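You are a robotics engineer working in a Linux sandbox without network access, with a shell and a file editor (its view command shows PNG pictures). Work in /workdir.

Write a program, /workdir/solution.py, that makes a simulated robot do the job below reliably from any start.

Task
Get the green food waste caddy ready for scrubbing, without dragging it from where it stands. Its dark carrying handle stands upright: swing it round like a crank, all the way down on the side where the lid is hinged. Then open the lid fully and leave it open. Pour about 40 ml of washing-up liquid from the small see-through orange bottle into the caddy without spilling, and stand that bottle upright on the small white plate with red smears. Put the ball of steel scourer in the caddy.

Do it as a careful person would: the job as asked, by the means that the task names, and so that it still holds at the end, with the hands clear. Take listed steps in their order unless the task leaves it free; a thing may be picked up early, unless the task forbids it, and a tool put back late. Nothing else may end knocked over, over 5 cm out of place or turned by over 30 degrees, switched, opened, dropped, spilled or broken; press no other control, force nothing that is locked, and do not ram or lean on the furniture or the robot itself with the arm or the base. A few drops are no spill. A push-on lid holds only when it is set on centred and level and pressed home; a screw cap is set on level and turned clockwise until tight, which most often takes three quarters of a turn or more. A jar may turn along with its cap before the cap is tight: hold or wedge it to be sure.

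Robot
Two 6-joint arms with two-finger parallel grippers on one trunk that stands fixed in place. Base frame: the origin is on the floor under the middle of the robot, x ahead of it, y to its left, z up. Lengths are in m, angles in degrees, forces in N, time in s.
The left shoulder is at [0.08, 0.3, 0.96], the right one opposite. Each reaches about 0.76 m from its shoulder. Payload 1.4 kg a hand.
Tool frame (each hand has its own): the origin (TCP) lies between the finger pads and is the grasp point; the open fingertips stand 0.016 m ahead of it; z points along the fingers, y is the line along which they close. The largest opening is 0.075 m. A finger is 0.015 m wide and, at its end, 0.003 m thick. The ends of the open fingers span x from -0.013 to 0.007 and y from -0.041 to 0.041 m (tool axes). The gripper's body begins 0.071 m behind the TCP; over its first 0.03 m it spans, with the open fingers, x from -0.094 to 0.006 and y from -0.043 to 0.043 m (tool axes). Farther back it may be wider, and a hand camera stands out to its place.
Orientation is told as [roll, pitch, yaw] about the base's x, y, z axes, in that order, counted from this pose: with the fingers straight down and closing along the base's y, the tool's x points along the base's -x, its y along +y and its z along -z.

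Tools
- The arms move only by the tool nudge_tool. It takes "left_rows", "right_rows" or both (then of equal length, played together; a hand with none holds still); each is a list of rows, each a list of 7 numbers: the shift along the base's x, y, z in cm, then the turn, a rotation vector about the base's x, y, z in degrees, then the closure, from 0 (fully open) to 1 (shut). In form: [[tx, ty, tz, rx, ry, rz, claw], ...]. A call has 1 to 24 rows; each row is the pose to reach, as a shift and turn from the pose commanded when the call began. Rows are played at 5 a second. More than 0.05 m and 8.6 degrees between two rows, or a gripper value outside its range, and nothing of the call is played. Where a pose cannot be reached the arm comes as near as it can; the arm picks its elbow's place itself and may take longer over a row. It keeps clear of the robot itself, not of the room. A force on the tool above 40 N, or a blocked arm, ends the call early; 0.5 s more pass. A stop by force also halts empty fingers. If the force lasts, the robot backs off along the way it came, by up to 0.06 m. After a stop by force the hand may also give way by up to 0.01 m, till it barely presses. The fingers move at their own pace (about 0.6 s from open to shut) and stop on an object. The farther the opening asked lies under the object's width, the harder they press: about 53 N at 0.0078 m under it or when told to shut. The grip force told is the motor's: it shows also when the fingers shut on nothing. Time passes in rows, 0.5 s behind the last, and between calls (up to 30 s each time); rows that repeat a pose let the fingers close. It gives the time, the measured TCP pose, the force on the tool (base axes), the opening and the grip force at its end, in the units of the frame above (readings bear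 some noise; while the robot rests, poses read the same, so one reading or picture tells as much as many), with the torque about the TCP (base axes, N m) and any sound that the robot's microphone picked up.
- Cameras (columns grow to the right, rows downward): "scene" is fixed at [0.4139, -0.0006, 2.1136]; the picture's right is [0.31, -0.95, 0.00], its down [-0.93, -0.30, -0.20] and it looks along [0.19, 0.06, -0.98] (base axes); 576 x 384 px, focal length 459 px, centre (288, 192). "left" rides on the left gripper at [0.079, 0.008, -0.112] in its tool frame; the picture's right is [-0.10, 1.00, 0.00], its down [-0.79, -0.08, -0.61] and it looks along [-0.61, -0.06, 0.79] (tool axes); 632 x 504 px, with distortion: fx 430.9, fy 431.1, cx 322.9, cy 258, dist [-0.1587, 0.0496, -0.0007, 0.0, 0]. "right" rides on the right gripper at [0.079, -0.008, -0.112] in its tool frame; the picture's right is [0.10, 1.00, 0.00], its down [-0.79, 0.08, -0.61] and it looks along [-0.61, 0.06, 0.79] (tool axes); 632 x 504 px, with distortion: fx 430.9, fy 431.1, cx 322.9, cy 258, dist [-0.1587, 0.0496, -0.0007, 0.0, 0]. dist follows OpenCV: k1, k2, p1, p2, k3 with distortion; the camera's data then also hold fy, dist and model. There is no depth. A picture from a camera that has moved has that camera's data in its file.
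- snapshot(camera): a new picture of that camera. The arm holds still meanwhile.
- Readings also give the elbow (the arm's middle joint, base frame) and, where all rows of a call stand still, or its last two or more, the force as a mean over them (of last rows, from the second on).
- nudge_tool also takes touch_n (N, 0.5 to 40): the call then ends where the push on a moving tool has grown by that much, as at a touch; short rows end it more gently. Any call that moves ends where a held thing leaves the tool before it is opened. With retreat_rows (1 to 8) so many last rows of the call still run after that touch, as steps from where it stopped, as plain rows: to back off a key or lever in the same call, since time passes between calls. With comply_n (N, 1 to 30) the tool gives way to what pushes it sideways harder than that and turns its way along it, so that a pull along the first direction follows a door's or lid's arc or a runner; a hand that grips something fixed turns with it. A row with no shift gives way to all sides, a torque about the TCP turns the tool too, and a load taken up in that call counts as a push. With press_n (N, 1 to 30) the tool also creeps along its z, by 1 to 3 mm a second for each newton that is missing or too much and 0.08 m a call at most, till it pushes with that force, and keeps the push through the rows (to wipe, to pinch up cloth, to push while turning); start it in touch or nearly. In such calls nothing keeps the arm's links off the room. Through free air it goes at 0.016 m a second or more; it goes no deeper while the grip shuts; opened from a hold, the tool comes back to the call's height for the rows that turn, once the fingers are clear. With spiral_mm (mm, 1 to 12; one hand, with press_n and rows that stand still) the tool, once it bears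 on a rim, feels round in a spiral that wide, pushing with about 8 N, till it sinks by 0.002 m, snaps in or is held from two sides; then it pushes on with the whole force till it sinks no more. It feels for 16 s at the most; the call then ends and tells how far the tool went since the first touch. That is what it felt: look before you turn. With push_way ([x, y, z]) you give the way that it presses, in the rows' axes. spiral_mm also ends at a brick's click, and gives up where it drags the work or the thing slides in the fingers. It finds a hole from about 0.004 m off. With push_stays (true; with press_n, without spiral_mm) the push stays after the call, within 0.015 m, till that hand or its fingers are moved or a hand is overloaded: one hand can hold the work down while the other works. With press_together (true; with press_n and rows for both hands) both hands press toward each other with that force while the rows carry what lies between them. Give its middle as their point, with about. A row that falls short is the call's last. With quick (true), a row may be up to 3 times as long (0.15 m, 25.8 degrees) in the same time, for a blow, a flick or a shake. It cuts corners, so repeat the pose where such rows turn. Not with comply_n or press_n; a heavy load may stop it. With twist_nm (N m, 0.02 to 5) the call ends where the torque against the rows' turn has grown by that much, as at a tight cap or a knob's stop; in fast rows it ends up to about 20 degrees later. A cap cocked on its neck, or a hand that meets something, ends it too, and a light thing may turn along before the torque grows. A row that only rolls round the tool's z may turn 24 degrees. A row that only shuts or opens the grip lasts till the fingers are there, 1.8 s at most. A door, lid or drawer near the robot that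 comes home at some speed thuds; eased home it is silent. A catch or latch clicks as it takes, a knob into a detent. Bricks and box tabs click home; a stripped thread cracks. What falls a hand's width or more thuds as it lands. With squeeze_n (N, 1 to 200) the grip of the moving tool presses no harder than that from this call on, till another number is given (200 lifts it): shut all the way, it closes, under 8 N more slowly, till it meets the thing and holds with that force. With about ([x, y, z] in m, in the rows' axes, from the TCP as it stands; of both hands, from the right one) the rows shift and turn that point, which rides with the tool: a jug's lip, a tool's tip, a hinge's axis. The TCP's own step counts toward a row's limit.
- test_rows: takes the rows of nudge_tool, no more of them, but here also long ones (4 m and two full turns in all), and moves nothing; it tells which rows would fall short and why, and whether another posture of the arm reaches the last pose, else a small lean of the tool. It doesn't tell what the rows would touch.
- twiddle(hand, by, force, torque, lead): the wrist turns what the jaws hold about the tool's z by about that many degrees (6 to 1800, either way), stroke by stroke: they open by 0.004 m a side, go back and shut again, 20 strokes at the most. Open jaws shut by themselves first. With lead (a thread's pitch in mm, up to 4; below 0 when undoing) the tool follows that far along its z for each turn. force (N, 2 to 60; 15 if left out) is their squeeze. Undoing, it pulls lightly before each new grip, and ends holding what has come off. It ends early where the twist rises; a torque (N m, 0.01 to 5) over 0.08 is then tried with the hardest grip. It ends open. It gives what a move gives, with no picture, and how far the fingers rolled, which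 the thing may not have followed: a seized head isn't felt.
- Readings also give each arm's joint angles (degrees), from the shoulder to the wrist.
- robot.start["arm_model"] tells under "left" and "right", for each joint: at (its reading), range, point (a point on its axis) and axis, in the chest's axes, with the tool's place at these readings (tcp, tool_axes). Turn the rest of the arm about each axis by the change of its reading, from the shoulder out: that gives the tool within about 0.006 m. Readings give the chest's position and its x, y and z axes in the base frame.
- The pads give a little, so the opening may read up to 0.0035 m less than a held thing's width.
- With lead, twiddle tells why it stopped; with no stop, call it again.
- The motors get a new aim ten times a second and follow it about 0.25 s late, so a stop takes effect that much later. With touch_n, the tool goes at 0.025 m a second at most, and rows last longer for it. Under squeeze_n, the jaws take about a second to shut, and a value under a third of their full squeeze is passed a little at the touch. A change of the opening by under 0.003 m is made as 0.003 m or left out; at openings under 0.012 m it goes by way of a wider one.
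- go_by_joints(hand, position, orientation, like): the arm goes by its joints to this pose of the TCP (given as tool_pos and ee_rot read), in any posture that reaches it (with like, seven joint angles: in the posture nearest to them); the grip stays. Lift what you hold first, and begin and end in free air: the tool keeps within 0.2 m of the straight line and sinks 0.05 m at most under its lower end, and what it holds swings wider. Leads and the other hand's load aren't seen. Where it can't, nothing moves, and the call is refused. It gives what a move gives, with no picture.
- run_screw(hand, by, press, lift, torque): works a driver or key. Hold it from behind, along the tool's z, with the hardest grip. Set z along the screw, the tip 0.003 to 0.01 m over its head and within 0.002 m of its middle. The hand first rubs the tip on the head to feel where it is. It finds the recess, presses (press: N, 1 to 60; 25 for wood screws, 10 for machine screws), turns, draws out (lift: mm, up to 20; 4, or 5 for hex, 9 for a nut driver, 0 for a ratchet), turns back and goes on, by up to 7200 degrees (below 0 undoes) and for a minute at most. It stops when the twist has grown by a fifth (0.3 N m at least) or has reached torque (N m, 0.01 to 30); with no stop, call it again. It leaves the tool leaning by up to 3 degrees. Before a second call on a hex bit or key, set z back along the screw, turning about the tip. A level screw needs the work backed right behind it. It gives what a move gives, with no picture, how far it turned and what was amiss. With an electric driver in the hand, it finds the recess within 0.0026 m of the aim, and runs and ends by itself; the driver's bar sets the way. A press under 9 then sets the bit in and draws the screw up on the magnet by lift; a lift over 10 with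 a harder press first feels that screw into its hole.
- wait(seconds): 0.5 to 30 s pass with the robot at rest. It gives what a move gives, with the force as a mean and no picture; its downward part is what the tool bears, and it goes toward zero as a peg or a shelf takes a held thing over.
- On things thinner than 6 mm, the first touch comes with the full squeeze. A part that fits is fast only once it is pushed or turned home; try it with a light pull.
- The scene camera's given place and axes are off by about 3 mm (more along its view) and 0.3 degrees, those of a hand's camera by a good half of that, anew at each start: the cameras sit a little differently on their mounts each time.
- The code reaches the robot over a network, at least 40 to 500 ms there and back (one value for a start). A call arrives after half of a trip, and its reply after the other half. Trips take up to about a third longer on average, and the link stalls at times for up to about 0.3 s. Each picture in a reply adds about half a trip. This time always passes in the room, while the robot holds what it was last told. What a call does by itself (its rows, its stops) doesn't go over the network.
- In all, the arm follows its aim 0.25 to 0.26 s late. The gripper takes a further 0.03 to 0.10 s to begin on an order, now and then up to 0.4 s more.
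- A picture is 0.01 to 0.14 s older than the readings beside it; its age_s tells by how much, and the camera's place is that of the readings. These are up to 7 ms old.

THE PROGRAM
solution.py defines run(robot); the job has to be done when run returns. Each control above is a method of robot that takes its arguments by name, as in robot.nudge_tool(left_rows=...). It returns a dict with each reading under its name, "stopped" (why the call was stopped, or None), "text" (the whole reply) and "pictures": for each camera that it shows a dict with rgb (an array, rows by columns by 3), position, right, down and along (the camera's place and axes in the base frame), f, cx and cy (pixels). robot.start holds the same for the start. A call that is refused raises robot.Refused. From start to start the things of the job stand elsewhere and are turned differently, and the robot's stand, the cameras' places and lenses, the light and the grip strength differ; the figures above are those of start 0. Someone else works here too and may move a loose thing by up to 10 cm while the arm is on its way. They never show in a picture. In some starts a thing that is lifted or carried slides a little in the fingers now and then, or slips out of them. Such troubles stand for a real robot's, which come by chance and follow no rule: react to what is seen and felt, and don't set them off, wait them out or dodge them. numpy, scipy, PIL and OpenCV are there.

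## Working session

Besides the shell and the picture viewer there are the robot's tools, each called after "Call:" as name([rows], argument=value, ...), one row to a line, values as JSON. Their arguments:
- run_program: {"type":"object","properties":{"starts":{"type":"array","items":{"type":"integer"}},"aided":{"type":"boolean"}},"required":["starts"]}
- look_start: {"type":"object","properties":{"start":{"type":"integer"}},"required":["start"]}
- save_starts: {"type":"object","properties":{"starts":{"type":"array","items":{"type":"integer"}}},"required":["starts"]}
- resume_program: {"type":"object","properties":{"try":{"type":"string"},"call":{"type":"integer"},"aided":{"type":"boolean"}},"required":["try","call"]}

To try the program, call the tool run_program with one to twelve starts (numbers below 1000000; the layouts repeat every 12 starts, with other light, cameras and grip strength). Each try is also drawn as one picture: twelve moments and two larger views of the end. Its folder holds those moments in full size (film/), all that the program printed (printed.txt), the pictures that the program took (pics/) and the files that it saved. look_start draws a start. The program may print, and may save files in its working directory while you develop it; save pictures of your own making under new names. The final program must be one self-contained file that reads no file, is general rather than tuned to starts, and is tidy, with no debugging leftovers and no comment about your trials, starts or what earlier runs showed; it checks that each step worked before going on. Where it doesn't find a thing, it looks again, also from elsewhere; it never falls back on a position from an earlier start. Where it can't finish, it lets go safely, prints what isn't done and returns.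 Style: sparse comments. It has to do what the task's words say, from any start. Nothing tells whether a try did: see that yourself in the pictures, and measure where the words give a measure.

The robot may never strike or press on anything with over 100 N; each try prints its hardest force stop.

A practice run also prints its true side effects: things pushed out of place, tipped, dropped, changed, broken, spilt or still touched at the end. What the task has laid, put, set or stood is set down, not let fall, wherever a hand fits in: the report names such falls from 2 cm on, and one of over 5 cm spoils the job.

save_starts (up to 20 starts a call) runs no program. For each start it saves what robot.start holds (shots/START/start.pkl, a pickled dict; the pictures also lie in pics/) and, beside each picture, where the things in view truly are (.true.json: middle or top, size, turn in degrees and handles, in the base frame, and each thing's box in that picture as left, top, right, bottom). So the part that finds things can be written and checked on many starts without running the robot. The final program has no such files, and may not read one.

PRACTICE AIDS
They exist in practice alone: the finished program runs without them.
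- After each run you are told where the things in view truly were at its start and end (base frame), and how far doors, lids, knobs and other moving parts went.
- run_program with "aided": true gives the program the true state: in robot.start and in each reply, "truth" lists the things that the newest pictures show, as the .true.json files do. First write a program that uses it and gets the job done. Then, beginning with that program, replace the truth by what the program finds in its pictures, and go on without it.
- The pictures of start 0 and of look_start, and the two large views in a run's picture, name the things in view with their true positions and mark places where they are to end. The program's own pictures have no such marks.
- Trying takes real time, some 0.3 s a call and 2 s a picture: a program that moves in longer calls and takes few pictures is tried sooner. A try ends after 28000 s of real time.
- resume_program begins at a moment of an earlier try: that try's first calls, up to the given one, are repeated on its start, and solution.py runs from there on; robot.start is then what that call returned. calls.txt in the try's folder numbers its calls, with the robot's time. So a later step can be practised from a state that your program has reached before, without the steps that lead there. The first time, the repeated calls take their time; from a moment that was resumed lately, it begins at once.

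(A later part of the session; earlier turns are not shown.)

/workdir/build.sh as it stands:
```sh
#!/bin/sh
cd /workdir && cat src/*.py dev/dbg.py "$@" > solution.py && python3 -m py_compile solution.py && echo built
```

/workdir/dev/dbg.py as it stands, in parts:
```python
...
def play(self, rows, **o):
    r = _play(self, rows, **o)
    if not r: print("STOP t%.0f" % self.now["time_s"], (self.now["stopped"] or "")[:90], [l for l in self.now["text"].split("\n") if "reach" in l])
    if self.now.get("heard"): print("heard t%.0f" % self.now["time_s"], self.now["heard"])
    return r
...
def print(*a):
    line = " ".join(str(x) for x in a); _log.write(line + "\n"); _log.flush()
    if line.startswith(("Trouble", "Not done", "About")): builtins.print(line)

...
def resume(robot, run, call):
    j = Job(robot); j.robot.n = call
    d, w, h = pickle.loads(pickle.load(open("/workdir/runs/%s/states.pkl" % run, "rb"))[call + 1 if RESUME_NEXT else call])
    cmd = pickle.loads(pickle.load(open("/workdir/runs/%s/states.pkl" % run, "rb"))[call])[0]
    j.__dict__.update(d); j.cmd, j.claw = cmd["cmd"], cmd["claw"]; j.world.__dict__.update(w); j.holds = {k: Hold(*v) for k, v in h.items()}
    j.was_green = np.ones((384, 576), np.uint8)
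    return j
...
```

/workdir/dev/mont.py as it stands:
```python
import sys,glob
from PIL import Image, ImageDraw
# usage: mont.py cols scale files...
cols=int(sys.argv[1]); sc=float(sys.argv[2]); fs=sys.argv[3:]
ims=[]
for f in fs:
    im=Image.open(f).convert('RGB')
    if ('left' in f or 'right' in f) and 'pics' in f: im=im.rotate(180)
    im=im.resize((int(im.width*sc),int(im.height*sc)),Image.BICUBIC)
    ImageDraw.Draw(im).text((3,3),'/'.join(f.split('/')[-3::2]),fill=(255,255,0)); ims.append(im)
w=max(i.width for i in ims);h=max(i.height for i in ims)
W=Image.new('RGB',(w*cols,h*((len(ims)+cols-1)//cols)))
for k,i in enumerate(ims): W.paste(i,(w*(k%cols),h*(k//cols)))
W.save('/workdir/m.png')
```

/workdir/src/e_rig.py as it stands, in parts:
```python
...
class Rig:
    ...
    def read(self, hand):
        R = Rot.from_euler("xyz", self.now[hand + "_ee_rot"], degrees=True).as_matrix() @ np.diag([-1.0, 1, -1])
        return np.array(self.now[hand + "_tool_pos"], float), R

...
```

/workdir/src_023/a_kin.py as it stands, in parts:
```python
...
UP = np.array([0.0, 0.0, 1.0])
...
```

```bash
cd /workdir && cut -c1-190 runs/024_start63/log.txt | sed -n 9,200p | sed 's/ sd \[.*//' 
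```

```text
#3 t18 survey sup 0.87 cad [545.2  58.2] yaw 104.6 own [-0.8  1.5]
plans: fork l 0.19; fork r 0.31
#4 t25 l cad ok sup 0.74 n 227 surp 2.6 x [ 5.3 -9.4  9.8  1.9 -5.4 -1.7] own [0.6 0. ]
#5 t27 l cad ok sup 0.79 n 248 surp 1.4 x [-1.9 -2.3  2.8  0.5 -0.6  0.2] own [-0.1  0. ]
#6 t32 l cad ok sup 0.70 n 270 surp 1.4 x [-2.2  0.5  4.  -0.3 -0.1  0.6] own [18.  0.]
#7 t34 l cad ok sup 0.59 n 243 surp 2.4 x [-0.5  4.3  0.6  1.7  0.8 -0.5] own [68.9  0. ]
  glance {'pla': [457, -238], 'bot': [661, -206], 'sco': [569, 275], 'can': [768, -142]}
#8 t42 survey sup 0.95 cad [545.2  58.2] yaw 104.6 own [93.7  1.8]
plans: hook l 0.85; hook l 1.08; hook r 2.62; hook r 1.84; pinch l 0.00; pinch r 0.00
#9 t51 l cad ok sup 0.76 n 203 surp 1.7 x [-2.1 -5.1 -0.2  0.9 -1.6 -0.4] own [93.7  0. ]
#10 t56 r cad ok sup 0.61 n 251 surp 1.3 x [ 0.4  3.2  8.2  0.7 -2.9  0.7] own [94.2  0. ]
#11 t59 l cad ok sup 0.73 n 261 surp 1.1 x [-1.  -0.7  2.6  0.5  0.1 -0.2] own [94.3  0. ]
#12 t59 r cad ok sup 0.55 n 261 surp 1.6 x [-3.9 -5.   0.6 -0.  -0.   0.1] own [93.9  0. ]
#13 t63 l cad ok sup 0.74 n 273 surp 0.6 x [-0.4  0.4  0.2 -0.  -0.2 -0.2] own [94.2  0. ]
#14 t63 r cad ok sup 0.50 n 274 surp 1.0 x [-0.5 -1.5  1.6 -0.4 -0.6 -0.2] own [93.7  0. ]
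#15 t72 l cad ok sup 0.64 n 302 surp 0.9 x [ 0.9 -2.6  0.4  0.1  0.3  0.3] own [94. 12.]
#16 t72 r cad ok sup 0.67 n 325 surp 1.7 x [ 2.9  0.6 -0.5  1.1  0.6 -0.6] own [93.4 11.7]
heard t74 thud
#17 t76 l cad NO sup 0.19 n 286 surp 0.8 x [ 2.   1.1 -0.2  0.1 -0.2  0.3] own [93.9 24.1]
#18 t76 r cad NO sup 0.37 n 313 surp 2.1 x [ 2.1 -2.6 -1.5  0.4 -0.1  0.5] own [93.9 11.3]
#19 t79 l cad NO sup 0.11 n 211 surp 0.7 x [-0.8  2.4  0.9  0.1  0.2  0. ] own [93.8 41.3]
#20 t79 r cad NO sup 0.19 n 238 surp 2.4 x [ 0.3 -0.7  8.8  0.6 -0.3 -0. ] own [93.7 40.2]
#21 t83 l cad NO sup 0.20 n 170 surp 1.0 x [ 2.8  0.6  2.8 -0.1  0.1  0.2] own [93.7 55.9]
#22 t83 r cad NO sup 0.06 n 178 surp 0.7 x [ 0.3 -1.5  0.1 -0.2 -0.  -0. ] own [93.7 50.9]
#23 t86 l cad NO sup 0.00 n 100 surp 0.0 x [-0.1 -0.   0.  -0.   0.  -0. ] own [93.7 70.2]
#24 t86 r cad NO sup 0.05 n 155 surp 0.6 x [ 1.  -1.1  1.2  0.  -0.  -0.1] own [93.7 66.7]
#25 t88 l cad NO sup 0.00 n 97 surp 0.0 x [-0. -0.  0. -0. -0. -0.] own [93.7 85. ]
#26 t88 r cad NO sup 0.02 n 143 surp 0.5 x [ 0.6 -0.1 -0.3 -0.   0.  -0.1] own [93.7 81.7]
#27 t91 l cad NO sup 0.00 n 119 surp 0.0 x [-0. -0.  0.  0. -0. -0.] own [ 93.7 101.2]
#28 t91 r cad NO sup 0.03 n 150 surp 0.6 x [ 1.3 -1.2 -0.2 -0.1 -0.  -0.2] own [93.7 99. ]
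  glance {'pla': [457, -238], 'bot': [661, -206], 'sco': [570, 275], 'can': [768, -142]}
#29 t99 survey sup 0.95 cad [545.3  56.5] yaw 107.2 own [93.4  1.8]
plans: hook l 0.92; hook l 0.99; hook r 2.69; hook r 2.16; pinch l 0.00; pinch r 0.00
#30 t109 l cad ok sup 0.77 n 268 surp 1.3 x [-1.1 -3.3  2.9  0.8 -0.9 -0.2] own [93.7  0. ]
#31 t113 r cad ok sup 0.74 n 240 surp 1.4 x [-1.1 -3.7  0.6  1.  -0.4 -0.2] own [93.9  0. ]
#32 t118 l cad ok sup 0.73 n 320 surp 0.9 x [-1.6 -0.2  0.9 -0.5 -0.1  0.1] own [93.9  0. ]
#33 t118 r cad ok sup 0.72 n 263 surp 0.8 x [-0.7 -0.   1.2  0.5 -0.1 -0.1] own [93.7  0. ]
#34 t122 l cad ok sup 0.73 n 339 surp 0.6 x [-0.9  0.1 -0.1  0.1 -0.   0.5] own [93.7  0. ]
#35 t122 r cad ok sup 0.72 n 268 surp 0.6 x [-0.7 -0.6  1.   0.3  0.  -0. ] own [93.8  0. ]
#36 t130 l cad ok sup 0.74 n 274 surp 0.9 x [-1.1 -2.   1.5  0.1 -0.1  0.2] own [93.7  9.9]
#37 t130 r cad ok sup 0.59 n 273 surp 0.5 x [-1.4  0.1 -0.1 -0.1  0.2  0.1] own [93.3 10.5]
#38 t134 l cad ok sup 0.73 n 261 surp 0.9 x [ 1.9 -0.3 -0.6  0.1  0.4  0.5] own [93.6 26.3]
#39 t134 r cad ok sup 0.63 n 281 surp 0.7 x [ 0.6 -1.3 -0.  -0.5  0.1 -0.1] own [93.3 26.1]
#40 t137 l cad ok sup 0.86 n 272 surp 0.8 x [ 0.5 -1.2  0.5 -0.1 -0.1  0.4] own [93.9 40.1]
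#41 t137 r cad ok sup 0.79 n 224 surp 0.8 x [ 0.3 -0.8 -0.2 -0.3 -0.1 -0.6] own [93.3 39.9]
#42 t139 l cad ok sup 0.85 n 173 surp 2.3 x [ 0.9  0.2  0.5  0.2  0.1 -2. ] own [93.9 54.3]
#43 t139 r cad ok sup 0.85 n 218 surp 0.5 x [ 0.2 -0.1  0.2  0.4  0.   0.2] own [93.5 53.8]
#44 t143 l cad ok sup 0.91 n 123 surp 2.0 x [ 0.9 -0.7  1.1  0.5  0.2  1.7] own [93.4 67.1]
#45 t143 r cad ok sup 0.92 n 181 surp 0.5 x [ 0.1 -0.1 -0.8 -0.2 -0.1 -0. ] own [93.4 67. ]
heard t144 thud
#46 t147 l cad NO sup 0.00 n 97 surp 0.0 x [-0. -0. -0. -0. -0. -0.] own [93.4 85. ]
#47 t147 r cad NO sup 0.19 n 141 surp 0.9 x [ 2.  -0.3 -0.3 -0.4 -0.2 -0.2] own [93.8 85. ]
#48 t150 l cad NO sup 0.00 n 96 surp 0.0 x [ 0.  0.  0. -0. -0.  0.] own [ 93.4 101. ]
#49 t150 r cad NO sup 0.14 n 123 surp 0.7 x [ 1.5 -0.3 -0.8 -0.3 -0.2 -0.2] own [ 93.7 101. ]
  glance {'pla': [457, -238], 'bot': [661, -206], 'sco': [570, 276], 'can': [768, -142]}
#50 t159 survey sup 0.95 cad [546.   54.1] yaw 108.0 own [93.4  1.9]
plans: hook l 0.20; hook l 1.00; hook r 2.97; hook r 2.15
#51 t169 l cad ok sup 0.84 n 44 surp 1.4 x [-2.5 -4.5  3.7 -0.5 -0.8  0.3] own [93.4  0. ]
#52 t172 l cad ok sup 0.89 n 101 surp 0.6 x [-1.3 -1.6 -0.9 -0.2  0.1  0.1] own [93.4  0. ]
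#53 t174 l cad ok sup 0.94 n 105 surp 0.5 x [ 0.1 -1.9  0.4 -0.1 -0.1  0.1] own [93.4  0. ]
#54 t177 l cad ok sup 0.98 n 101 surp 0.1 x [ 0.   0.2  0.3 -0.   0.1  0. ] own [93.4  0. ]
#55 t180 l cad ok sup 0.83 n 196 surp 1.9 x [ 2.4 -0.3 -2.1  0.5  1.5  0.1] own [93.4  9.5]
#56 t182 l cad ok sup 0.91 n 162 surp 0.5 x [ 0.3  0.4 -0.5 -0.3  0.2  0.2] own [93.4  9.1]
#57 t187 l cad ok sup 0.89 n 114 surp 0.9 x [ 2.  -1.2  1.4  0.3 -0.3  0.4] own [93.4 37. ]
#58 t191 l cad ok sup 0.93 n 104 surp 1.1 x [ 1.8  2.1  0.2 -0.  -0.4  0.6] own [93.4 69.3]
#59 t196 l cad ok sup 0.92 n 131 surp 1.6 x [-0.8  0.7  0.6  0.3 -0.1  0.1] own [ 93.4 108.4]
  glance {'pla': [457, -238], 'bot': [661, -206], 'sco': [569, 275], 'can': [768, -142]}
#60 t200 survey sup 0.85 cad [546.   54.1] yaw 108.0 own [ 95.1 107.8]
plans: grip l 2.50; grip r 0.00; pour l 0.34; pour l 0.06; pour r 0.36; pour r 0.60
#61 t209 r bot ok sup 0.72 n 287 surp 1.9 x [-8.8 -4.2 -2.9 -0.4  0.3 -0. ] own [81.2]
#62 t211 r bot ok sup 0.70 n 339 surp 0.4 x [-0.5  0.1  0.9 -0.2  0.1  0. ] own [80.9]
#63 t215 r bot ok sup 0.60 n 403 surp 0.4 x [-0.7  0.9  0.5 -0.1  0.   0. ] own [80.6]
#64 t226 gauge sup 0.65 tcp [-1.5  0.2 64.5 20.2] lev 80.6 ml 259.7 tilt 1.9 (thought 1.7) gap 67.9
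plans: pour r 0.37; pour r 0.56; pour r 0.28; pour r 0.69
#65 t235 r cad ok sup 0.87 n 60 surp 0.9 x [ 0.5  0.4  4.4  0.5 -0.2 -0.1] own [ 94.  107.8]
#66 t239 gauge sup 0.73 tcp [-1.5  0.2 64.5 20.2] lev 83.0 ml 261.7 tilt 49.4 (thought 50.0) gap 67.9
  probe true [50] seeming 50.1 leaned 49.5 tilted
  probe true [78] seeming 78.7 leaned 78.1 course 73.4/0.8 76.5/0.7 78.5/0.8 78.5/0.8 78.5/0.8 78.6/0.7
#67 t256 gauge sup 0.74 tcp [-1.5  0.2 64.5 20.2] lev 78.1 ml 247.7 tilt 50.2 (thought 50.7) gap 67.9
round: model 15.2 got 13.9 ml 261.7 brim 74.2 late 0.5 slid 0.1
  probe true [51] seeming 50.8 leaned 50.3 tilted
  probe true [80] seeming 80.7 leaned 80.3 course 75.7/0.8 79.0/0.8 80.4/0.9 80.5/0.7 80.5/0.8 80.5/0.8
#68 t274 gauge sup 0.76 tcp [-1.5  0.2 64.5 20.1] lev 71.5 ml 228.5 tilt 48.9 (thought 49.4) gap 67.5
round: model 18.9 got 19.2 ml 247.7 brim 75.7 late 0.3 slid 0.1
  probe true [49] seeming 49.5 leaned 48.9 tilted
  probe true [80] seeming 80.6 leaned 80.1 course 74.5/0.7 77.8/0.8 79.5/0.8 80.3/0.7 80.4/0.8 80.4/0.8 80.4/0.8
#69 t291 gauge sup 0.77 tcp [-2.1 -0.  64.6 20.7] lev 69.4 ml 222.0 tilt 47.8 (thought 48.5) gap 67.5
round: model 7.1 got 6.5 ml 228.5 brim 77.7 late 0.3 slid 0.3
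  probe true [49] seeming 48.5 leaned 47.9 tilted
plans: stand r 0.00; stand r 0.00
  glance {'pla': [458, -238], 'sco': [570, 275], 'can': [768, -142]}
#70 t305 gauge sup 0.81 tcp [-2.7  0.  65.1 18.2] lev 68.7 ml 220.5 tilt 4.0 (thought 4.2) gap 67.5
STOP t314 stopped in row 9 (right hand): the force on the tool changed by as much as was asked; the  []
#71 t318 r bot ok sup 0.83 n 270 surp 1.3 x [ 5.7 -0.   1.6  0.9 -0.2 -0.1] own [69.6]
  glance {'pla': [457, -238], 'sco': [569, 275], 'can': [768, -142], 'bot': [470, -238]}
#72 t320 survey sup 0.85 cad [546.   54.1] yaw 108.0 own [ 95.1 107.9]
plans: pick l 0.00; pick r 3.12
plans: drop l 0.00
#73 t339 l cad ok sup 0.91 n 197 surp 1.8 x [-1.8 -2.5 -4.8  0.9  0.3  1.4] own [ 94.  107.9]
heard t345 thud
plans: escape l 0.52
  glance {'pla': [457, -238], 'can': [768, -142], 'bot': [470, -239], 'sco': [331, -463]}
#74 t350 survey sup 0.84 cad [546.   54.1] yaw 108.0 own [ 95.2 107.9]
plans: pick l 3.46; pick r 0.00
Trouble: the scourer is not where it was
  glance {'pla': [457, -238], 'can': [768, -142], 'bot': [471, -239]}
plans: escape r 0.00
  glance {'pla': [457, -239], 'can': [768, -142], 'bot': [470, -239], 'sco': [332, -464]}
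#75 t365 survey sup 0.84 cad [546.   54.1] yaw 108.0 own [ 95.1 107.9]
plans: pick l 3.46; pick r 0.00
Trouble: the scourer is not where it was
  glance {'pla': [457, -238], 'can': [768, -142], 'bot': [470, -239], 'sco': [328, -467]}
plans: escape r 0.00
  glance {'pla': [457, -238], 'can': [768, -142], 'bot': [470, -238], 'sco': [331, -463]}
#76 t378 survey sup 0.84 cad [546.   54.1] yaw 108.0 own [ 95.1 107.9]
plans: pick l 3.46; pick r 0.00
Trouble: the scourer is not where it was
  glance {'pla': [457, -238], 'can': [768, -142], 'bot': [470, -239]}
plans: escape r 0.00
  glance {'pla': [457, -239], 'can': [768, -142], 'bot': [470, -239], 'sco': [331, -464]}
#77 t393 survey sup 0.84 cad [546.   54.1] yaw 108.0 own [ 95.2 107.9]
plans: pick l 3.46; pick r 0.00
Trouble: the scourer is not where it was
  glance {'pla': [457, -238], 'can': [768, -142], 'bot': [470, -239], 'sco': [332, -464]}
plans: escape r 0.00
  glance {'pla': [457, -238], 'can': [768, -142], 'bot': [470, -238], 'sco': [331, -463]}
#78 t405 survey sup 0.85 cad [546.   54.1] yaw 108.0 own [ 95.2 107.9]
Not done: the scourer is not in the caddy
About 40 ml poured.
```

```bash
cd /workdir && cut -c1-190 runs/024_start66/log.txt | sed 's/ sd \[.*//' | head -60; grep -n "true food waste caddy {" runs/024_start66/moves.txt | awk '{print $1,$7,$8,$9,$11,$13}' | uniq -f1 | head
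```

```text
  glance {'pla': [597, -286], 'bot': [816, -250], 'sco': [584, 188], 'can': [920, -197]}
#1 t3 survey sup 0.87 cad [635.   -9.1] yaw -54.2 own [-0.5 -0.7]
plans: fork l 0.00; fork r 1.40
#2 t11 l cad ok sup 0.94 n 132 surp 1.7 x [ 2.1 -6.1  4.1 -0.9  0.5  2. ] own [-0.1  0. ]
#3 t13 l cad ok sup 0.95 n 162 surp 0.9 x [-1.4  1.   1.3 -0.1  0.   0.6] own [-0.2  0. ]
#4 t19 l cad ok sup 0.91 n 193 surp 0.8 x [ 2.5  0.6  0.  -0.  -0.2  0.1] own [16.9  0. ]
#5 t22 l cad ok sup 0.86 n 188 surp 1.3 x [-3.8  1.6 -1.5  0.5  0.4 -0.1] own [73.  0.]
  glance {'pla': [597, -286], 'bot': [816, -250], 'sco': [584, 188], 'can': [920, -197]}
#6 t30 survey sup 0.93 cad [635.   -9.1] yaw -54.2 own [93.   0.4]
plans: hook l 0.02; hook l 0.00; hook r 0.00; hook r 0.00
#7 t40 l cad ok sup 0.65 n 78 surp 0.8 x [-2.2 -1.   3.2 -0.9 -0.3  0.1] own [93.  0.]
#8 t43 l cad ok sup 0.63 n 114 surp 1.6 x [-1.5  0.3  0.1  0.1 -0.1  1.4] own [93.  0.]
#9 t47 l cad ok sup 0.78 n 116 surp 0.6 x [-0.8  1.8  0.2 -0.   0.1  0.3] own [93.  0.]
#10 t51 l cad ok sup 0.80 n 107 surp 0.3 x [-0.5  0.2  0.6  0.1  0.2  0.1] own [93.  0.]
#11 t57 l cad ok sup 0.84 n 104 surp 0.4 x [ 0.1  0.3 -0.2  0.  -0.3  0.2] own [93.   8.4]
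#12 t60 l cad ok sup 0.85 n 104 surp 2.3 x [ 8.7  0.4 -0.3 -0.4  0.4 -0. ] own [93.   5.5]
#13 t65 l cad ok sup 0.57 n 107 surp 2.8 x [ 7.8  4.8 -3.2  0.9 -0.7  0.4] own [93.  35.4]
heard t68 thud
#14 t69 l cad NO sup 0.01 n 238 surp 0.3 x [-0.6 -0.1 -0.5 -0.   0.2 -0. ] own [93.1 67.9]
#15 t73 l cad NO sup 0.05 n 137 surp 0.7 x [ 1.2 -0.6  1.6 -0.2 -0.3  0. ] own [92.8 99.7]
  glance {'pla': [597, -286], 'bot': [816, -250], 'sco': [584, 189], 'can': [920, -197]}
#16 t79 survey sup 0.21 cad [706.3  44.8] yaw -52.6 own [ 94.1 108.2]
plans: grip l 3.79; grip r 2.09; pour l 0.31; pour l 0.42; pour r 0.88; pour r 0.74; grip l 3.70; grip r 0.91; view r 0.00
#17 t89 r bot ok sup 0.63 n 246 surp 1.2 x [-3.3  2.1  1.8 -1.  -1.4  1.3] own [65.5]
#18 t92 r bot NO sup 0.55 n 29 surp 0.3 x [ 1.2 -0.2 -1.  -0.1  0.1 -0. ] own [75.]
#19 t96 r bot ok sup 0.72 n 88 surp 1.2 x [ 5.7 -1.2  1.4  0.4 -0.4 -0.1] own [75.]
#20 t101 r bot ok sup 0.78 n 195 surp 1.1 x [-0.1 -2.3  1.6 -0.5 -0.1 -0.1] own [64.3]
plans: pour l 0.34; pour l 0.42; pour r 0.87; pour r 0.73; stand r 0.00
  glance {'pla': [598, -286], 'sco': [584, 189], 'can': [919, -197]}
STOP t124 stopped in row 6 (right hand): the force on the tool changed by as much as was asked; the  []
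#21 t129 r bot ok sup 0.81 n 108 surp 1.2 x [ 1.3  4.6  1.2 -0.4 -0.2  0.6] own [63.9]
  glance {'pla': [597, -285], 'sco': [584, 189], 'can': [920, -197], 'bot': [742, -155]}
#22 t132 survey sup 0.21 cad [706.3  44.8] yaw -52.6 own [ 94.1 108.1]
plans: grip l 2.94; grip r 0.00; pour l 0.37; pour l 0.39; pour r 0.74; pour r 0.58
#23 t142 r bot ok sup 0.80 n 268 surp 1.1 x [-0.3 -1.3 -2.  -0.9  0.9 -0.1] own [65.6]
#24 t144 r bot ok sup 0.72 n 326 surp 1.1 x [ 1.1 -3.7 -0.1 -0.1  0.  -0.2] own [65.8]
#25 t146 r bot ok sup 0.67 n 377 surp 1.0 x [ 0.  -1.   1.1  0.2  0.6  0. ] own [64.8]
#26 t155 gauge sup 0.68 tcp [ 0.  -0.2 73.2 18.1] lev 65.4 ml 209.7 tilt 0.9 (thought 1.0) gap 66.3
plans: pour r 0.74; pour r 0.63; pour r 0.76; pour r 0.63
#27 t165 r cad NO sup 0.20 n 174 surp 1.4 x [-3.   4.8 -4.7 -0.1  0.6  0.3] own [ 94. 108.]
#28 t170 gauge sup 0.76 tcp [ 0.4 -0.4 73.  17.7] lev 66.0 ml 209.6 tilt 56.0 (thought 56.2) gap 66.3
  probe true [56] seeming 56.1 leaned 55.9 tilted
  probe true [83] seeming 83.5 leaned 83.4 course 81.7/0.8 83.6/0.8 83.6/0.8 83.9/0.8 83.9/0.9
#29 t186 gauge sup 0.77 tcp [ 0.6 -0.4 73.  17.5] lev 62.1 ml 197.8 tilt 55.0 (thought 55.0) gap 66.3
round: model 15.6 got 11.8 ml 209.6 brim 79.5 late 0.5 slid 0.1
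  probe true [55] seeming 54.9 leaned 54.8 tilted
  probe true [86] seeming 85.9 leaned 85.9 course 82.1/0.8 85.0/0.8 85.8/0.8 85.8/0.8 85.8/0.8 85.8/0.8
#30 t204 gauge sup 0.80 tcp [ 0.7 -0.4 73.1 17.4] lev 55.7 ml 177.8 tilt 55.1 (thought 55.1) gap 66.3
round: model 21.7 got 20.0 ml 197.8 brim 80.7 late -0.1 slid 0.1
  probe true [55] seeming 55.0 leaned 55.0 tilted
  probe true [86] seeming 86.2 leaned 86.2 course 82.0/0.9 84.8/0.8 85.1/0.8 85.5/0.8 85.8/0.8 85.8/0.8
#31 t220 gauge sup 0.81 tcp [ 0.7 -0.4 73.2 17.5] lev 53.0 ml 169.1 tilt 55.7 (thought 55.6) gap 66.3
round: model 8.9 got 8.8 ml 177.8 brim 82.7 late -0.4 slid 0.1
  probe true [56] seeming 55.5 leaned 55.6 tilted
plans: stand r 0.00; stand r 0.00
  glance {'pla': [598, -285], 'sco': [584, 189], 'can': [920, -197]}
#32 t231 gauge sup 0.82 tcp [ 0.6 -0.4 73.2 17.7] lev 53.0 ml 169.1 tilt 1.6 (thought 0.8) gap 66.3
#33 t245 r bot ok sup 0.78 n 256 surp 2.6 x [ 9.8  4.7  0.1 -0.3  0.6  0.4] own [52.]
  glance {'pla': [597, -285], 'sco': [584, 189], 'can': [920, -197], 'bot': [626, 99]}
#34 t248 survey sup 0.21 cad [706.3  44.8] yaw -52.6 own [ 94.  108.2]
3: [0.634, -0.008, 1.105], 'turns', [0.59,
4: [0.633, -0.009, 1.065], 'turns', [-0.59,
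5: [0.634, -0.008, 0.979], -54.0, 0,
9: [0.634, -0.008, 1.105], 'turns', [0.59,
10: [0.633, -0.009, 1.065], 'turns', [-0.59,
11: [0.634, -0.008, 0.979], -54.0, 0,
15: [0.634, -0.008, 1.105], 'turns', [0.59,
16: [0.633, -0.009, 1.065], 'turns', [-0.59,
17: [0.634, -0.008, 0.979], -54.0, 0,
24: [0.652, 0.005, 1.102], 'turns', [0.59,
```

```bash
cd /workdir && python3 dev/mont.py 3 0.75 runs/024_start66/fit0{08,09,10,11,12,13}* && awk '/#7$/,/#15$/' runs/024_start66/moves.txt | grep -v "handle {" | sed "s/'moves.*'now'/now/; s/'shut_open.*//; s/'foot_top.*//" | cut -c1-200
```

```text
25 snap left #7
   true food waste caddy {'centre': [0.694, 0.036, 1.025], now: -94.0, 
   true food waste caddy {'centre': [0.632, -0.009, 1.065], now: -0.0, 
   true food waste caddy {'centre': [0.634, -0.008, 0.979], 'yaw': -53.0, 'tilt': 0, 
26 41.5 nudge_tool l n5 cmd [ 543.  -55. 1097.] [-29.6   7.8  70.5] read [ 540.  -54. 1100.] [-29.7   7.5  70.1] F [-5.9, 5.5, -1.9] gap 74.9
27 42.3 nudge_tool l n1 cmd [ 545.  -56. 1093.] [-29.6   7.8  70.5] read [ 542.  -55. 1095.] [-29.6   8.   70.2] F [-2.8, 2.4, -1.4] gap 74.9
28 43.1 nudge_tool l n1 cmd [ 546.  -56. 1095.] [-29.6   7.8  70.5] read [ 542.  -55. 1097.] [-29.6   7.8  70.2] F [-3.9, 2.5, -1.3] gap 74.9
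29 snap left #8
   true food waste caddy {'centre': [0.694, 0.036, 1.025], now: -94.0, 
   true food waste caddy {'centre': [0.632, -0.009, 1.065], now: -0.0, 
   true food waste caddy {'centre': [0.634, -0.008, 0.979], 'yaw': -53.0, 'tilt': 0, 
30 44.5 nudge_tool l n3 cmd [ 559.  -46. 1096.] [-28.2   7.8  70.7] read [ 556.  -46. 1099.] [-28.4   7.4  70.4] F [-4.8, 3.9, -2.0] gap 74.9
31 45.3 nudge_tool l n1 cmd [ 558.  -44. 1095.] [-28.2   7.8  70.7] read [ 556.  -45. 1100.] [-28.4   7.4  70.3] F [-1.7, 0.2, -0.1] gap 74.9
32 46.1 nudge_tool l n1 cmd [ 557.  -43. 1094.] [-28.2   7.8  70.7] read [ 556.  -45. 1099.] [-28.3   7.4  70.4] F [0.4, -1.5, 1.3] gap 74.9
33 46.9 nudge_tool l n1 cmd [ 556.  -43. 1093.] [-28.2   7.8  70.7] read [ 556.  -44. 1097.] [-28.3   7.6  70.4] F [1.9, -1.4, 1.1] gap 74.9
34 snap left #9
   true food waste caddy {'centre': [0.694, 0.036, 1.025], now: -94.0, 
   true food waste caddy {'centre': [0.632, -0.009, 1.065], now: -0.0, 
   true food waste caddy {'centre': [0.634, -0.008, 0.979], 'yaw': -53.0, 'tilt': 0, 
35 48.2 nudge_tool l n2 cmd [ 563.  -36. 1094.] [-27.8   7.8  70.6] read [ 561.  -37. 1096.] [-27.9   7.7  70.4] F [-0.9, 0.7, 2.0] gap 74.9
36 49.0 nudge_tool l n1 cmd [ 564.  -35. 1096.] [-27.8   7.8  70.6] read [ 562.  -36. 1096.] [-27.8   7.7  70.4] F [0.5, -1.1, 0.0] gap 74.9
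37 49.8 nudge_tool l n1 cmd [ 564.  -36. 1099.] [-27.8   7.8  70.6] read [ 562.  -36. 1098.] [-27.8   7.6  70.4] F [-3.0, 1.6, -1.9] gap 74.9
38 50.6 nudge_tool l n1 cmd [ 564.  -37. 1101.] [-27.8   7.8  70.6] read [ 563.  -37. 1099.] [-27.8   7.6  70.4] F [-4.3, 3.9, -2.5] gap 74.9
39 snap left #10
   true food waste caddy {'centre': [0.694, 0.036, 1.025], now: -94.0, 
   true food waste caddy {'centre': [0.632, -0.009, 1.065], now: -0.0, 
   true food waste caddy {'centre': [0.634, -0.008, 0.979], 'yaw': -53.0, 'tilt': 0, 
40 51.6 nudge_tool l n1 cmd [ 563.  -37. 1101.] [-27.8   8.   70.6] read [ 562.  -37. 1100.] [-27.9   7.9  70.4] F [1.4, -1.5, -1.2] gap 74.9
41 52.4 nudge_tool l n1 cmd [ 563.  -37. 1100.] [-27.8   8.   70.6] read [ 562.  -38. 1100.] [-27.9   7.9  70.4] F [0.4, -1.0, -0.4] gap 74.9
42 53.2 nudge_tool l n1 cmd [ 562.  -36. 1100.] [-27.8   8.   70.6] read [ 562.  -38. 1101.] [-27.9   7.9  70.4] F [4.8, -4.2, 1.5] gap 74.9
43 54.0 nudge_tool l n1 cmd [ 562.  -35. 1099.] [-27.8   8.   70.6] read [ 563.  -37. 1099.] [-27.9   8.1  70.5] F [1.6, -3.6, 2.9] gap 74.9
44 55.4 nudge_tool l n4 cmd [ 563.  -35. 1123.] [-27.8   8.   70.6] read [ 563.  -36. 1107.] [-27.8   9.6  70.8] F [0.7, -1.3, -3.6] gap 74.9
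45 56.4 nudge_tool l n2 cmd [ 563.  -36. 1135.] [-27.8   8.   70.6] read [ 564.  -37. 1117.] [-27.7   9.9  70.9] F [-1.1, 1.3, -3.6] gap 74.9
46 57.2 nudge_tool l n1 cmd [ 563.  -36. 1142.] [-27.8   8.   70.6] read [ 564.  -38. 1126.] [-27.8   9.7  70.9] F [-0.9, 0.4, -2.4] gap 74.9
47 snap left #11
   true food waste caddy {'centre': [0.694, 0.036, 1.025], now: -94.0, 
   true food waste caddy {'centre': [0.634, -0.008, 1.075], now: 8.0, 
   true food waste caddy {'centre': [0.634, -0.008, 0.979], 'yaw': -53.0, 'tilt': 0, 
48 58.5 nudge_tool l n2 cmd [ 571.  -31. 1144.] [-27.6   7.8  70.8] read [ 568.  -35. 1132.] [-28.1   9.3  70.6] F [-3.5, 1.4, -2.8] gap 74.9
49 59.3 nudge_tool l n1 cmd [ 574.  -26. 1137.] [-27.6   7.8  70.8] read [ 571.  -32. 1133.] [-28.3   8.6  70.5] F [2.6, -5.1, 1.1] gap 74.9
50 60.1 nudge_tool l n1 cmd [ 573.  -25. 1130.] [-27.6   7.8  70.8] read [ 570.  -31. 1120.] [-28.5   9.3  70.5] F [4.7, -6.1, 2.3] gap 74.9
51 snap left #12
   true food waste caddy {'centre': [0.699, 0.039, 1.024], now: -94.0, 
   true food waste caddy {'centre': [0.639, -0.003, 1.072], now: 3.7, 
   true food waste caddy {'centre': [0.636, -0.005, 0.981], 'yaw': -54.0, 'tilt': 2, 
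52 63.0 nudge_tool l n10 cmd [ 610.   -7. 1185.] [-26.9  10.   75.5] read [ 606.  -10. 1189.] [-27.2   9.5  75. ] F [-7.1, 4.7, -3.3] gap 74.9
53 63.8 nudge_tool l n1 cmd [ 611.  -10. 1176.] [-26.9  10.   75.5] read [ 606.  -11. 1183.] [-27.3   9.7  75. ] F [4.5, -3.3, 5.0] gap 74.9
54 64.6 nudge_tool l n1 cmd [ 611.  -12. 1174.] [-26.9  10.   75.5] read [ 607.  -12. 1181.] [-27.3   9.9  75. ] F [-0.6, 0.0, 2.1] gap 74.9
55 snap left #13
   true food waste caddy {'centre': [0.71, 0.048, 1.019], now: -94.0, 
   true food waste caddy {'centre': [0.666, 0.016, 1.1], now: 25.4, 
   true food waste caddy {'centre': [0.645, 0.0, 0.986], 'yaw': -53.0, 'tilt': 9, 
56 67.4 nudge_tool l n9 cmd [ 655.   21. 1209.] [-25.8   6.3  80.7] read [ 652.   20. 1208.] [-25.8   7.3  80.3] F [2.1, -1.6, 1.8] gap 74.9
57 68.2 nudge_tool l n1 cmd [ 655.   20. 1216.] [-25.8   6.3  80.7] read [ 651.   20. 1222.] [-25.8   5.6  80.3] F [-7.3, 2.8, -5.0] gap 74.9
58 69.0 nudge_tool l n1 cmd [ 655.   20. 1209.] [-25.8   6.3  80.7] read [ 654.   19. 1209.] [-25.8   6.6  80.3] F [3.3, -3.0, 2.1] gap 74.9
59 snap left #14
   true food waste caddy {'centre': [0.759, 0.086, 0.926], now: -66.3, 
   true food waste caddy {'centre': [0.815, 0.129, 0.915], now: 108.0, 
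   true food waste caddy {'centre': [0.682, 0.028, 0.971], 'yaw': -53.0, 'tilt': 75, 
60 71.7 nudge_tool l n8 cmd [ 701.   62. 1215.] [-26.   -4.7  83.1] read [ 696.   61. 1223.] [-25.7  -4.7  83. ] F [0.0, -1.5, 3.5] gap 74.9
61 72.5 nudge_tool l n1 cmd [ 702.   62. 1213.] [-26.   -4.7  83.1] read [ 696.   61. 1223.] [-25.7  -4.8  83. ] F [0.0, -0.5, 1.6] gap 74.9
62 73.3 nudge_tool l n1 cmd [ 703.   62. 1210.] [-26.   -4.7  83.1] read [ 698.   62. 1221.] [-25.7  -5.1  83. ] F [4.8, -2.1, 3.8] gap 74.9
63 snap left #15
```

View /workdir/m.png

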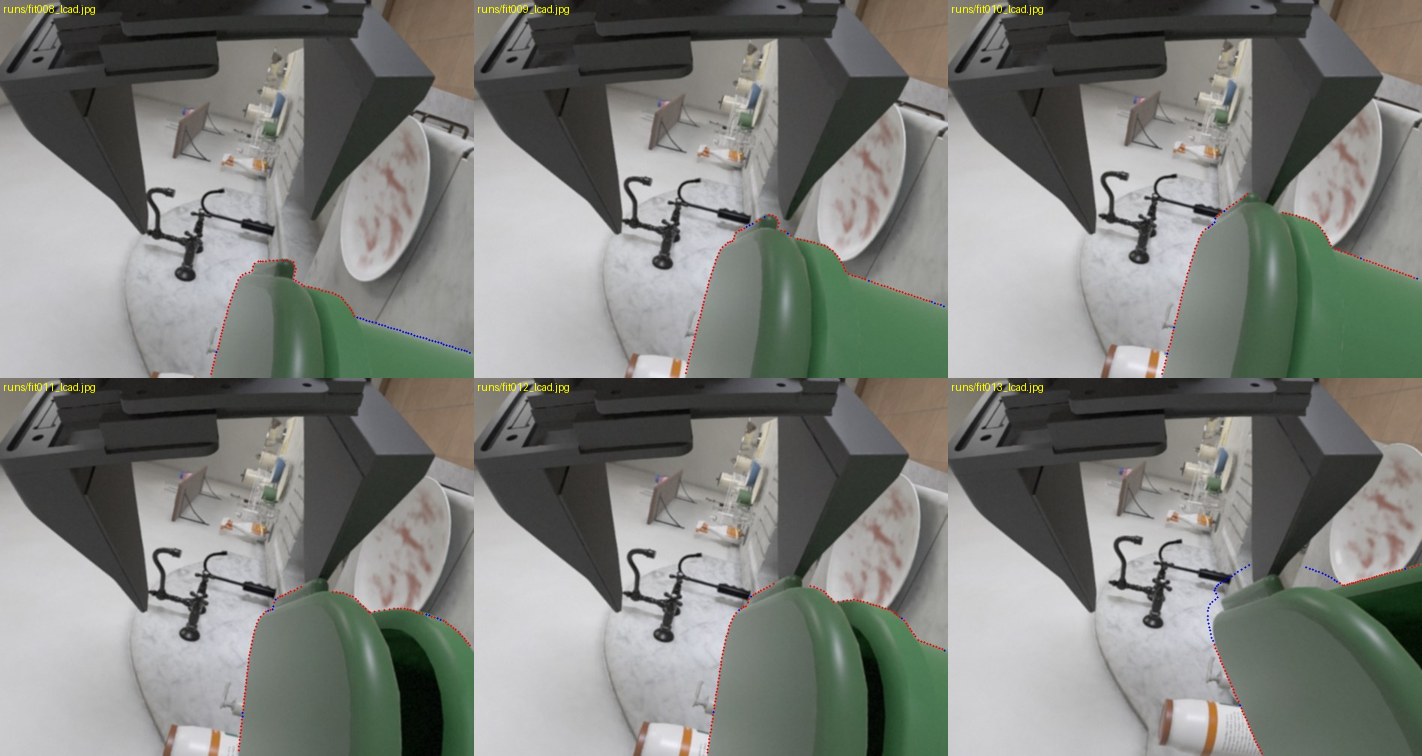

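```bash
cd /workdir && cat > dev/r3.py <<'E'
def main(robot):
    j = resume(robot, "024_start66", 47); w = j.world; h = "left"
    inward, side = w.axes[:, 1], w.axes[:, 0]
    c0, R0 = j.cmd[h]; p0 = j.read(h)[0]
    def go(tag, *steps):
        j.play({h: [(c0 + 1e-3 * (a * inward + b * side + c * UP), R0) for a, b, c in steps]})
        r = j.robot.snapshot(camera=h)
        t = {t["name"]: t for t in r["truth"]}
        lid = t["food waste caddy lid"]
        builtins.print(tag, steps[-1], "hand", 1e3 * (j.read(h)[0] - p0) @ w.axes[:, [1, 0, 2]], "lid", lid["now"], "pivot", 1e3 * (np.array(lid["pivot"]) - w.origin) @ w.axes[:, [1, 0, 2]], "tilt", t["food waste caddy"]["tilt"], t["food waste caddy"]["yaw"])
    go("start", (0, 0, 0))
    go("A", (5, 0, 0), (10, 0, 0))
    go("A", (15, 0, 0))
    go("back", (8, 0, 0), (0, 0, 0))
    go("saw", (2, 7, 0), (4, 14, 0))
    go("saw", (6, 7, 0), (8, 0, 0), (10, -7, 0), (12, -14, 0))
    go("saw", (13, -7, 0), (14, 0, 0))
E
./build.sh dev/r3.py
```

```text
built
```

Call:
resume_program(try="024_start66", call=47, aided=true)

```text
start 66: the program ran to its end; ended at 66 s after 14 calls; force stops 0; side effects: caddy lid is still touched; picture: runs/025_start66/film.png
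truly, at the start (base frame, m): food waste caddy handle middle [0.634, -0.008, 1.105], turned to 0.0 degrees (shut -94.0, open 94.0); food waste caddy lid middle [0.633, -0.009, 1.065], turned to -0.0 degrees (shut 0.0, open 108.0); washing-up liquid bottle middle [0.814, -0.249, 0.969], turned 101.0 degrees; food waste caddy middle [0.634, -0.008, 0.979], turned -54.0 degrees; side plate middle [0.597, -0.284, 0.91], turned -103.0 degrees; steel scourer middle [0.584, 0.192, 0.912], turned 19.0 degrees; left pan cupboard door middle [0.552, 0.434, 0.51], turned to 0.0 degrees (shut 0.0, open 108.0)
truly, at the end (base frame, m): food waste caddy handle middle [0.693, 0.035, 1.025], turned to -94.0 degrees (shut -94.0, open 94.0); food waste caddy lid middle [0.635, -0.006, 1.085], turned to 16.5 degrees (shut 0.0, open 108.0); washing-up liquid bottle middle [0.814, -0.249, 0.969], turned 101.0 degrees; food waste caddy middle [0.632, -0.008, 0.979], turned -54.0 degrees; side plate middle [0.597, -0.284, 0.91], turned -103.0 degrees; steel scourer middle [0.584, 0.192, 0.912], turned 19.0 degrees; powder lid middle [0.917, -0.195, 1.124], turned -18.0 degrees; scouring powder canister middle [0.917, -0.195, 1.013], turned -18.0 degrees; soap pump middle [0.903, -0.296, 1.056], slid to -0.0 (shut 0.0, open 0.009)
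truly, parts that move: food waste caddy handle turns from -94 (shut) to 94 (open) degrees: 0 at the start, -94 to 0 on the way, -94 at the end; food waste caddy lid turns from 0 (shut) to 108 (open) degrees: -0 at the start, -0 to 16.5 on the way, 16.5 at the end; left pan cupboard door turns from 0 (shut) to 108 (open) degrees: 0 at the start, 0 to 0 on the way, 0 at the end; soap pump slides from 0 (shut) to 9 (open) mm: -0 at the start, -0 to -0 on the way, -0 at the end
start (0, 0, 0) hand [0.  0.  0.1] lid 8.0 pivot [ 69.8  -2.7 159. ] tilt 0 -53.0
A (10, 0, 0) hand [5.8 0.5 6.1] lid 10.1 pivot [ 72.   -2.3 159. ] tilt 1 -53.0
A (15, 0, 0) hand [8.8 0.2 6.6] lid 9.5 pivot [ 74.8  -2.8 159. ] tilt 2 -53.0
back (0, 0, 0) hand [0.2 1.3 7.9] lid 11.2 pivot [ 69.8  -2.7 159. ] tilt 0 -53.0
saw (4, 14, 0) hand [ 2.2  9.7 18.1] lid 15.6 pivot [ 69.8  -2.7 159. ] tilt 0 -53.0
saw (12, -14, 0) hand [  7.9 -10.3   6.2] lid 10.9 pivot [ 68.4  -2.5 159. ] tilt 0 -55.0
saw (14, 0, 0) hand [10.1 -3.2 17.7] lid 16.5 pivot [ 68.4  -2.5 159. ] tilt 0 -54.0
```

```bash
cd /workdir
awk '/#13$/,/#18$/' runs/024_start63/moves.txt | grep -v "handle {" | grep -v "'moves'" | sed "s/'foot_top.*//; s/ gap [0-9.-]*//g" | cut -c1-260; echo; awk '/#42$/,/#47$/' runs/024_start63/moves.txt | grep -v "'moves'" | sed "s/'foot_top.*//; s/ gap [0-9.-]*//g" | cut -c1-260; python3 dev/mont.py 4 0.56 runs/024_start63/fit0{13,14,15,16,36,37,40,41,42,43,44,45}*
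```

```text
44 snap left #13
   true food waste caddy {'centre': [0.545, 0.055, 0.979], 'yaw': 104.0, 'tilt': 0, 
45 snap right #14
   true food waste caddy {'centre': [0.545, 0.055, 0.979], 'yaw': 104.0, 'tilt': 0, 
46 64.0 nudge_tool l n1 cmd [ 529.  146. 1077.] [-52.9  10.9   2.5] read [ 529.  148. 1082.] [-52.6  10.6   2.8] F [-0.2, 0.6, 2.3] r n1 cmd [ 567.  -38. 1086.] [63.6 13.3  3.6] read [ 570.  -38. 1080.] [64.  13.4  4.3] F [3.9, 1.4, -0.4]
47 64.8 nudge_tool l n1 cmd [ 529.  146. 1078.] [-52.9  10.9   2.5] read [ 528.  147. 1082.] [-52.6  10.7   2.9] F [0.1, 0.3, 1.6]
48 65.5 nudge_tool l n1 cmd [ 529.  146. 1079.] [-52.9  10.9   2.5] read [ 528.  147. 1082.] [-52.6  10.7   2.9] F [-0.6, 0.9, 0.1]
49 66.3 nudge_tool l n1 cmd [ 529.  146. 1080.] [-52.9  10.9   2.5] read [ 528.  147. 1082.] [-52.6  10.7   2.9] F [-1.0, 1.5, -0.1] r n1 cmd [ 567.  -39. 1085.] [63.6 13.3  3.6] read [ 569.  -39. 1080.] [64.  13.5  4.4] F [-1.2, 0.1, -2.7]
50 67.3 nudge_tool l n2 cmd [ 527.  138. 1082.] [-54.3  10.5   1.4] read [ 528.  146. 1082.] [-52.8  10.8   2.1] F [-7.5, 2.4, -2.7] r n2 cmd [ 559.  -27. 1087.] [65.6 13.   5.9] read [ 565.  -35. 1079.] [64.3 13.8  6. ] F [1.4, -2.2, -1.2]
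51 68.2 nudge_tool l n2 cmd [ 523.  131. 1084.] [-55.6  10.1   0.4] read [ 528.  145. 1082.] [-52.7  10.7   1.3] F [-3.2, 5.7, -0.6] r n2 cmd [ 551.  -18. 1088.] [67.7 12.5  8.2] read [ 564.  -34. 1080.] [64.3 13.6  7.3] F [6.8, -2.8, 1.3]
52 69.4 nudge_tool l n3 cmd [ 521.  131. 1101.] [-55.6  10.1   0.4] read [ 528.  145. 1089.] [-53.   11.5   0.5] F [-0.6, 3.5, -3.1] r n3 cmd [ 548.  -19. 1106.] [67.7 12.5  8.2] read [ 562.  -35. 1086.] [64.3 14.5  8.3] F [0.2, -2.8, -3.2]
53 70.4 nudge_tool l n2 cmd [ 519.  131. 1113.] [-55.6   9.7   1.8] read [ 526.  143. 1101.] [-52.9  11.1   1.1] F [-1.7, 3.5, -2.6] r n2 cmd [ 553.  -22. 1117.] [67.3 11.9  5.1] read [ 563.  -36. 1099.] [64.2 14.4  6.6] F [-7.1, -3.2, -5.1]
54 71.2 nudge_tool r n1 cmd [ 557.  -24. 1115.] [66.9 11.2  3. ] read [ 565.  -36. 1103.] [64.3 13.4  4.5] F [3.9, -0.7, 2.2]
55 71.9 nudge_tool r n1 cmd [ 559.  -26. 1110.] [66.9 11.2  3. ] read [ 566.  -36. 1102.] [64.6 12.7  4. ] F [3.5, -1.2, 1.5]
56 snap left #15
   true food waste caddy {'centre': [0.547, 0.054, 0.979], 'yaw': 106.0, 'tilt': 0, 
57 snap right #16
   true food waste caddy {'centre': [0.547, 0.054, 0.979], 'yaw': 106.0, 'tilt': 0, 
58 73.6 nudge_tool l n3 cmd [ 513.  127. 1131.] [-55.3  10.    1.6] read [ 519.  139. 1114.] [-53.   11.7   0.7] F [1.0, 4.2, -3.1] r n3 cmd [ 555.  -28. 1127.] [66.7 10.6  4.1] read [ 564.  -37. 1112.] [64.4 12.1  4.5] F [6.9, -0.7, -0.7]
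59 74.4 nudge_tool l n1 cmd [ 514.  128. 1136.] [-55.3  10.    1.6] read [ 517.  132. 1126.] [-54.6  10.8   1.2] F [3.6, -1.2, 0.0] r n1 cmd [ 554.  -31. 1130.] [66.7 10.6  4.1] read [ 559.  -34. 1117.] [65.6 11.7  4.5] F [3.6, 0.7, -0.8]
60 75.4 nudge_tool l n2 cmd [ 517.  137. 1128.] [-53.9  10.1   2.4] read [ 518.  135. 1126.] [-54.2  10.4   1.8] F [3.7, -1.3, 2.0] r n2 cmd [ 557.  -36. 1127.] [65.1 11.3  4.3] read [ 559.  -36. 1119.] [65.5 11.7  4.8] F [0.5, -0.1, -0.7]
61 76.3 nudge_tool l n1 cmd [ 519.  143. 1121.] [-53.9  10.1   2.4] read [ 519.  142. 1121.] [-53.9  10.2   2. ] F [2.4, -0.7, 1.8] r n1 cmd [ 561.  -41. 1123.] [63.7 12.1  4.2] read [ 561.  -38. 1117.] [64.3 12.3  5. ] F [1.6, 0.7, -0.1]
62 snap left #17
   true food waste caddy {'centre': [0.546, 0.053, 0.979], 'yaw': 107.0, 'tilt': 0, 
63 snap right #18

131 snap left #42
   true food waste caddy {'centre': [0.547, 0.051, 0.979], 'yaw': 108.0, 'tilt': 0, 
132 snap right #43
   true food waste caddy {'centre': [0.547, 0.051, 0.979], 'yaw': 108.0, 'tilt': 0, 
133 140.5 nudge_tool l n3 cmd [ 457.  111. 1175.] [-53.6   0.7  14.8] read [ 464.  120. 1166.] [-51.3   1.9  14. ] F [0.8, 1.7, -3.1] r n3 cmd [ 504.  -50. 1159.] [ 70.4   1.2 -18.3] read [ 515.  -56. 1155.] [ 68.2   1.5 -17.9] F [8.7, -1.4, 1.0]
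134 141.2 nudge_tool l n1 cmd [ 458.  113. 1172.] [-53.6   0.7  14.8] read [ 463.  120. 1166.] [-51.5   1.7  14.1] F [3.6, 0.4, 2.1]
135 142.0 nudge_tool l n1 cmd [ 459.  116. 1169.] [-53.6   0.7  14.8] read [ 463.  120. 1166.] [-51.8   1.3  14.4] F [4.4, 0.0, 2.8]
136 142.8 nudge_tool l n1 cmd [ 461.  118. 1166.] [-53.6   0.7  14.8] read [ 463.  122. 1165.] [-52.    1.   14.8] F [0.1, 0.0, 2.2]
137 snap left #44
   true food waste caddy {'centre': [0.546, 0.051, 0.979], 'yaw': 108.0, 'tilt': 0, 
138 snap right #45
   true food waste caddy {'centre': [0.546, 0.051, 0.979], 'yaw': 108.0, 'tilt': 0, 
139 144.4 nudge_tool l n3 cmd [ 441.  112. 1171.] [-51.9   0.9  14.7] read [ 443.  112. 1173.] [-51.9   0.5  15.1] F [3.2, 0.8, 1.9] r n3 cmd [ 484.  -57. 1162.] [ 70.2   2.5 -18.5] read [ 489.  -57. 1161.] [ 69.7   2.2 -18.4] F [6.6, 1.0, 1.6]
140 145.3 nudge_tool l n2 cmd [ 442.  115. 1165.] [-50.1   1.9  14.8] read [ 444.  114. 1166.] [-50.3   1.6  14.8] F [2.1, 0.7, 0.2] r n2 cmd [ 492.  -65. 1159.] [ 68.6   3.2 -18.3] read [ 491.  -63. 1155.] [ 68.8   3.3 -18. ] F [-1.5, -0.1, -2.1]
141 146.1 nudge_tool r n1 cmd [ 497.  -66. 1161.] [ 68.6   3.2 -18.3] read [ 494.  -65. 1162.] [ 68.5   2.9 -18.6] F [-4.4, 0.4, -2.8]
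142 146.9 nudge_tool r n1 cmd [ 499.  -65. 1155.] [ 68.6   3.2 -18.3] read [ 496.  -64. 1157.] [ 68.5   3.2 -18.1] F [-1.9, 0.1, 0.3]
143 snap left #46
   true food waste caddy {'centre': [0.546, 0.051, 0.979], 'yaw': 108.0, 'tilt': 0, 
144 snap right #47
```

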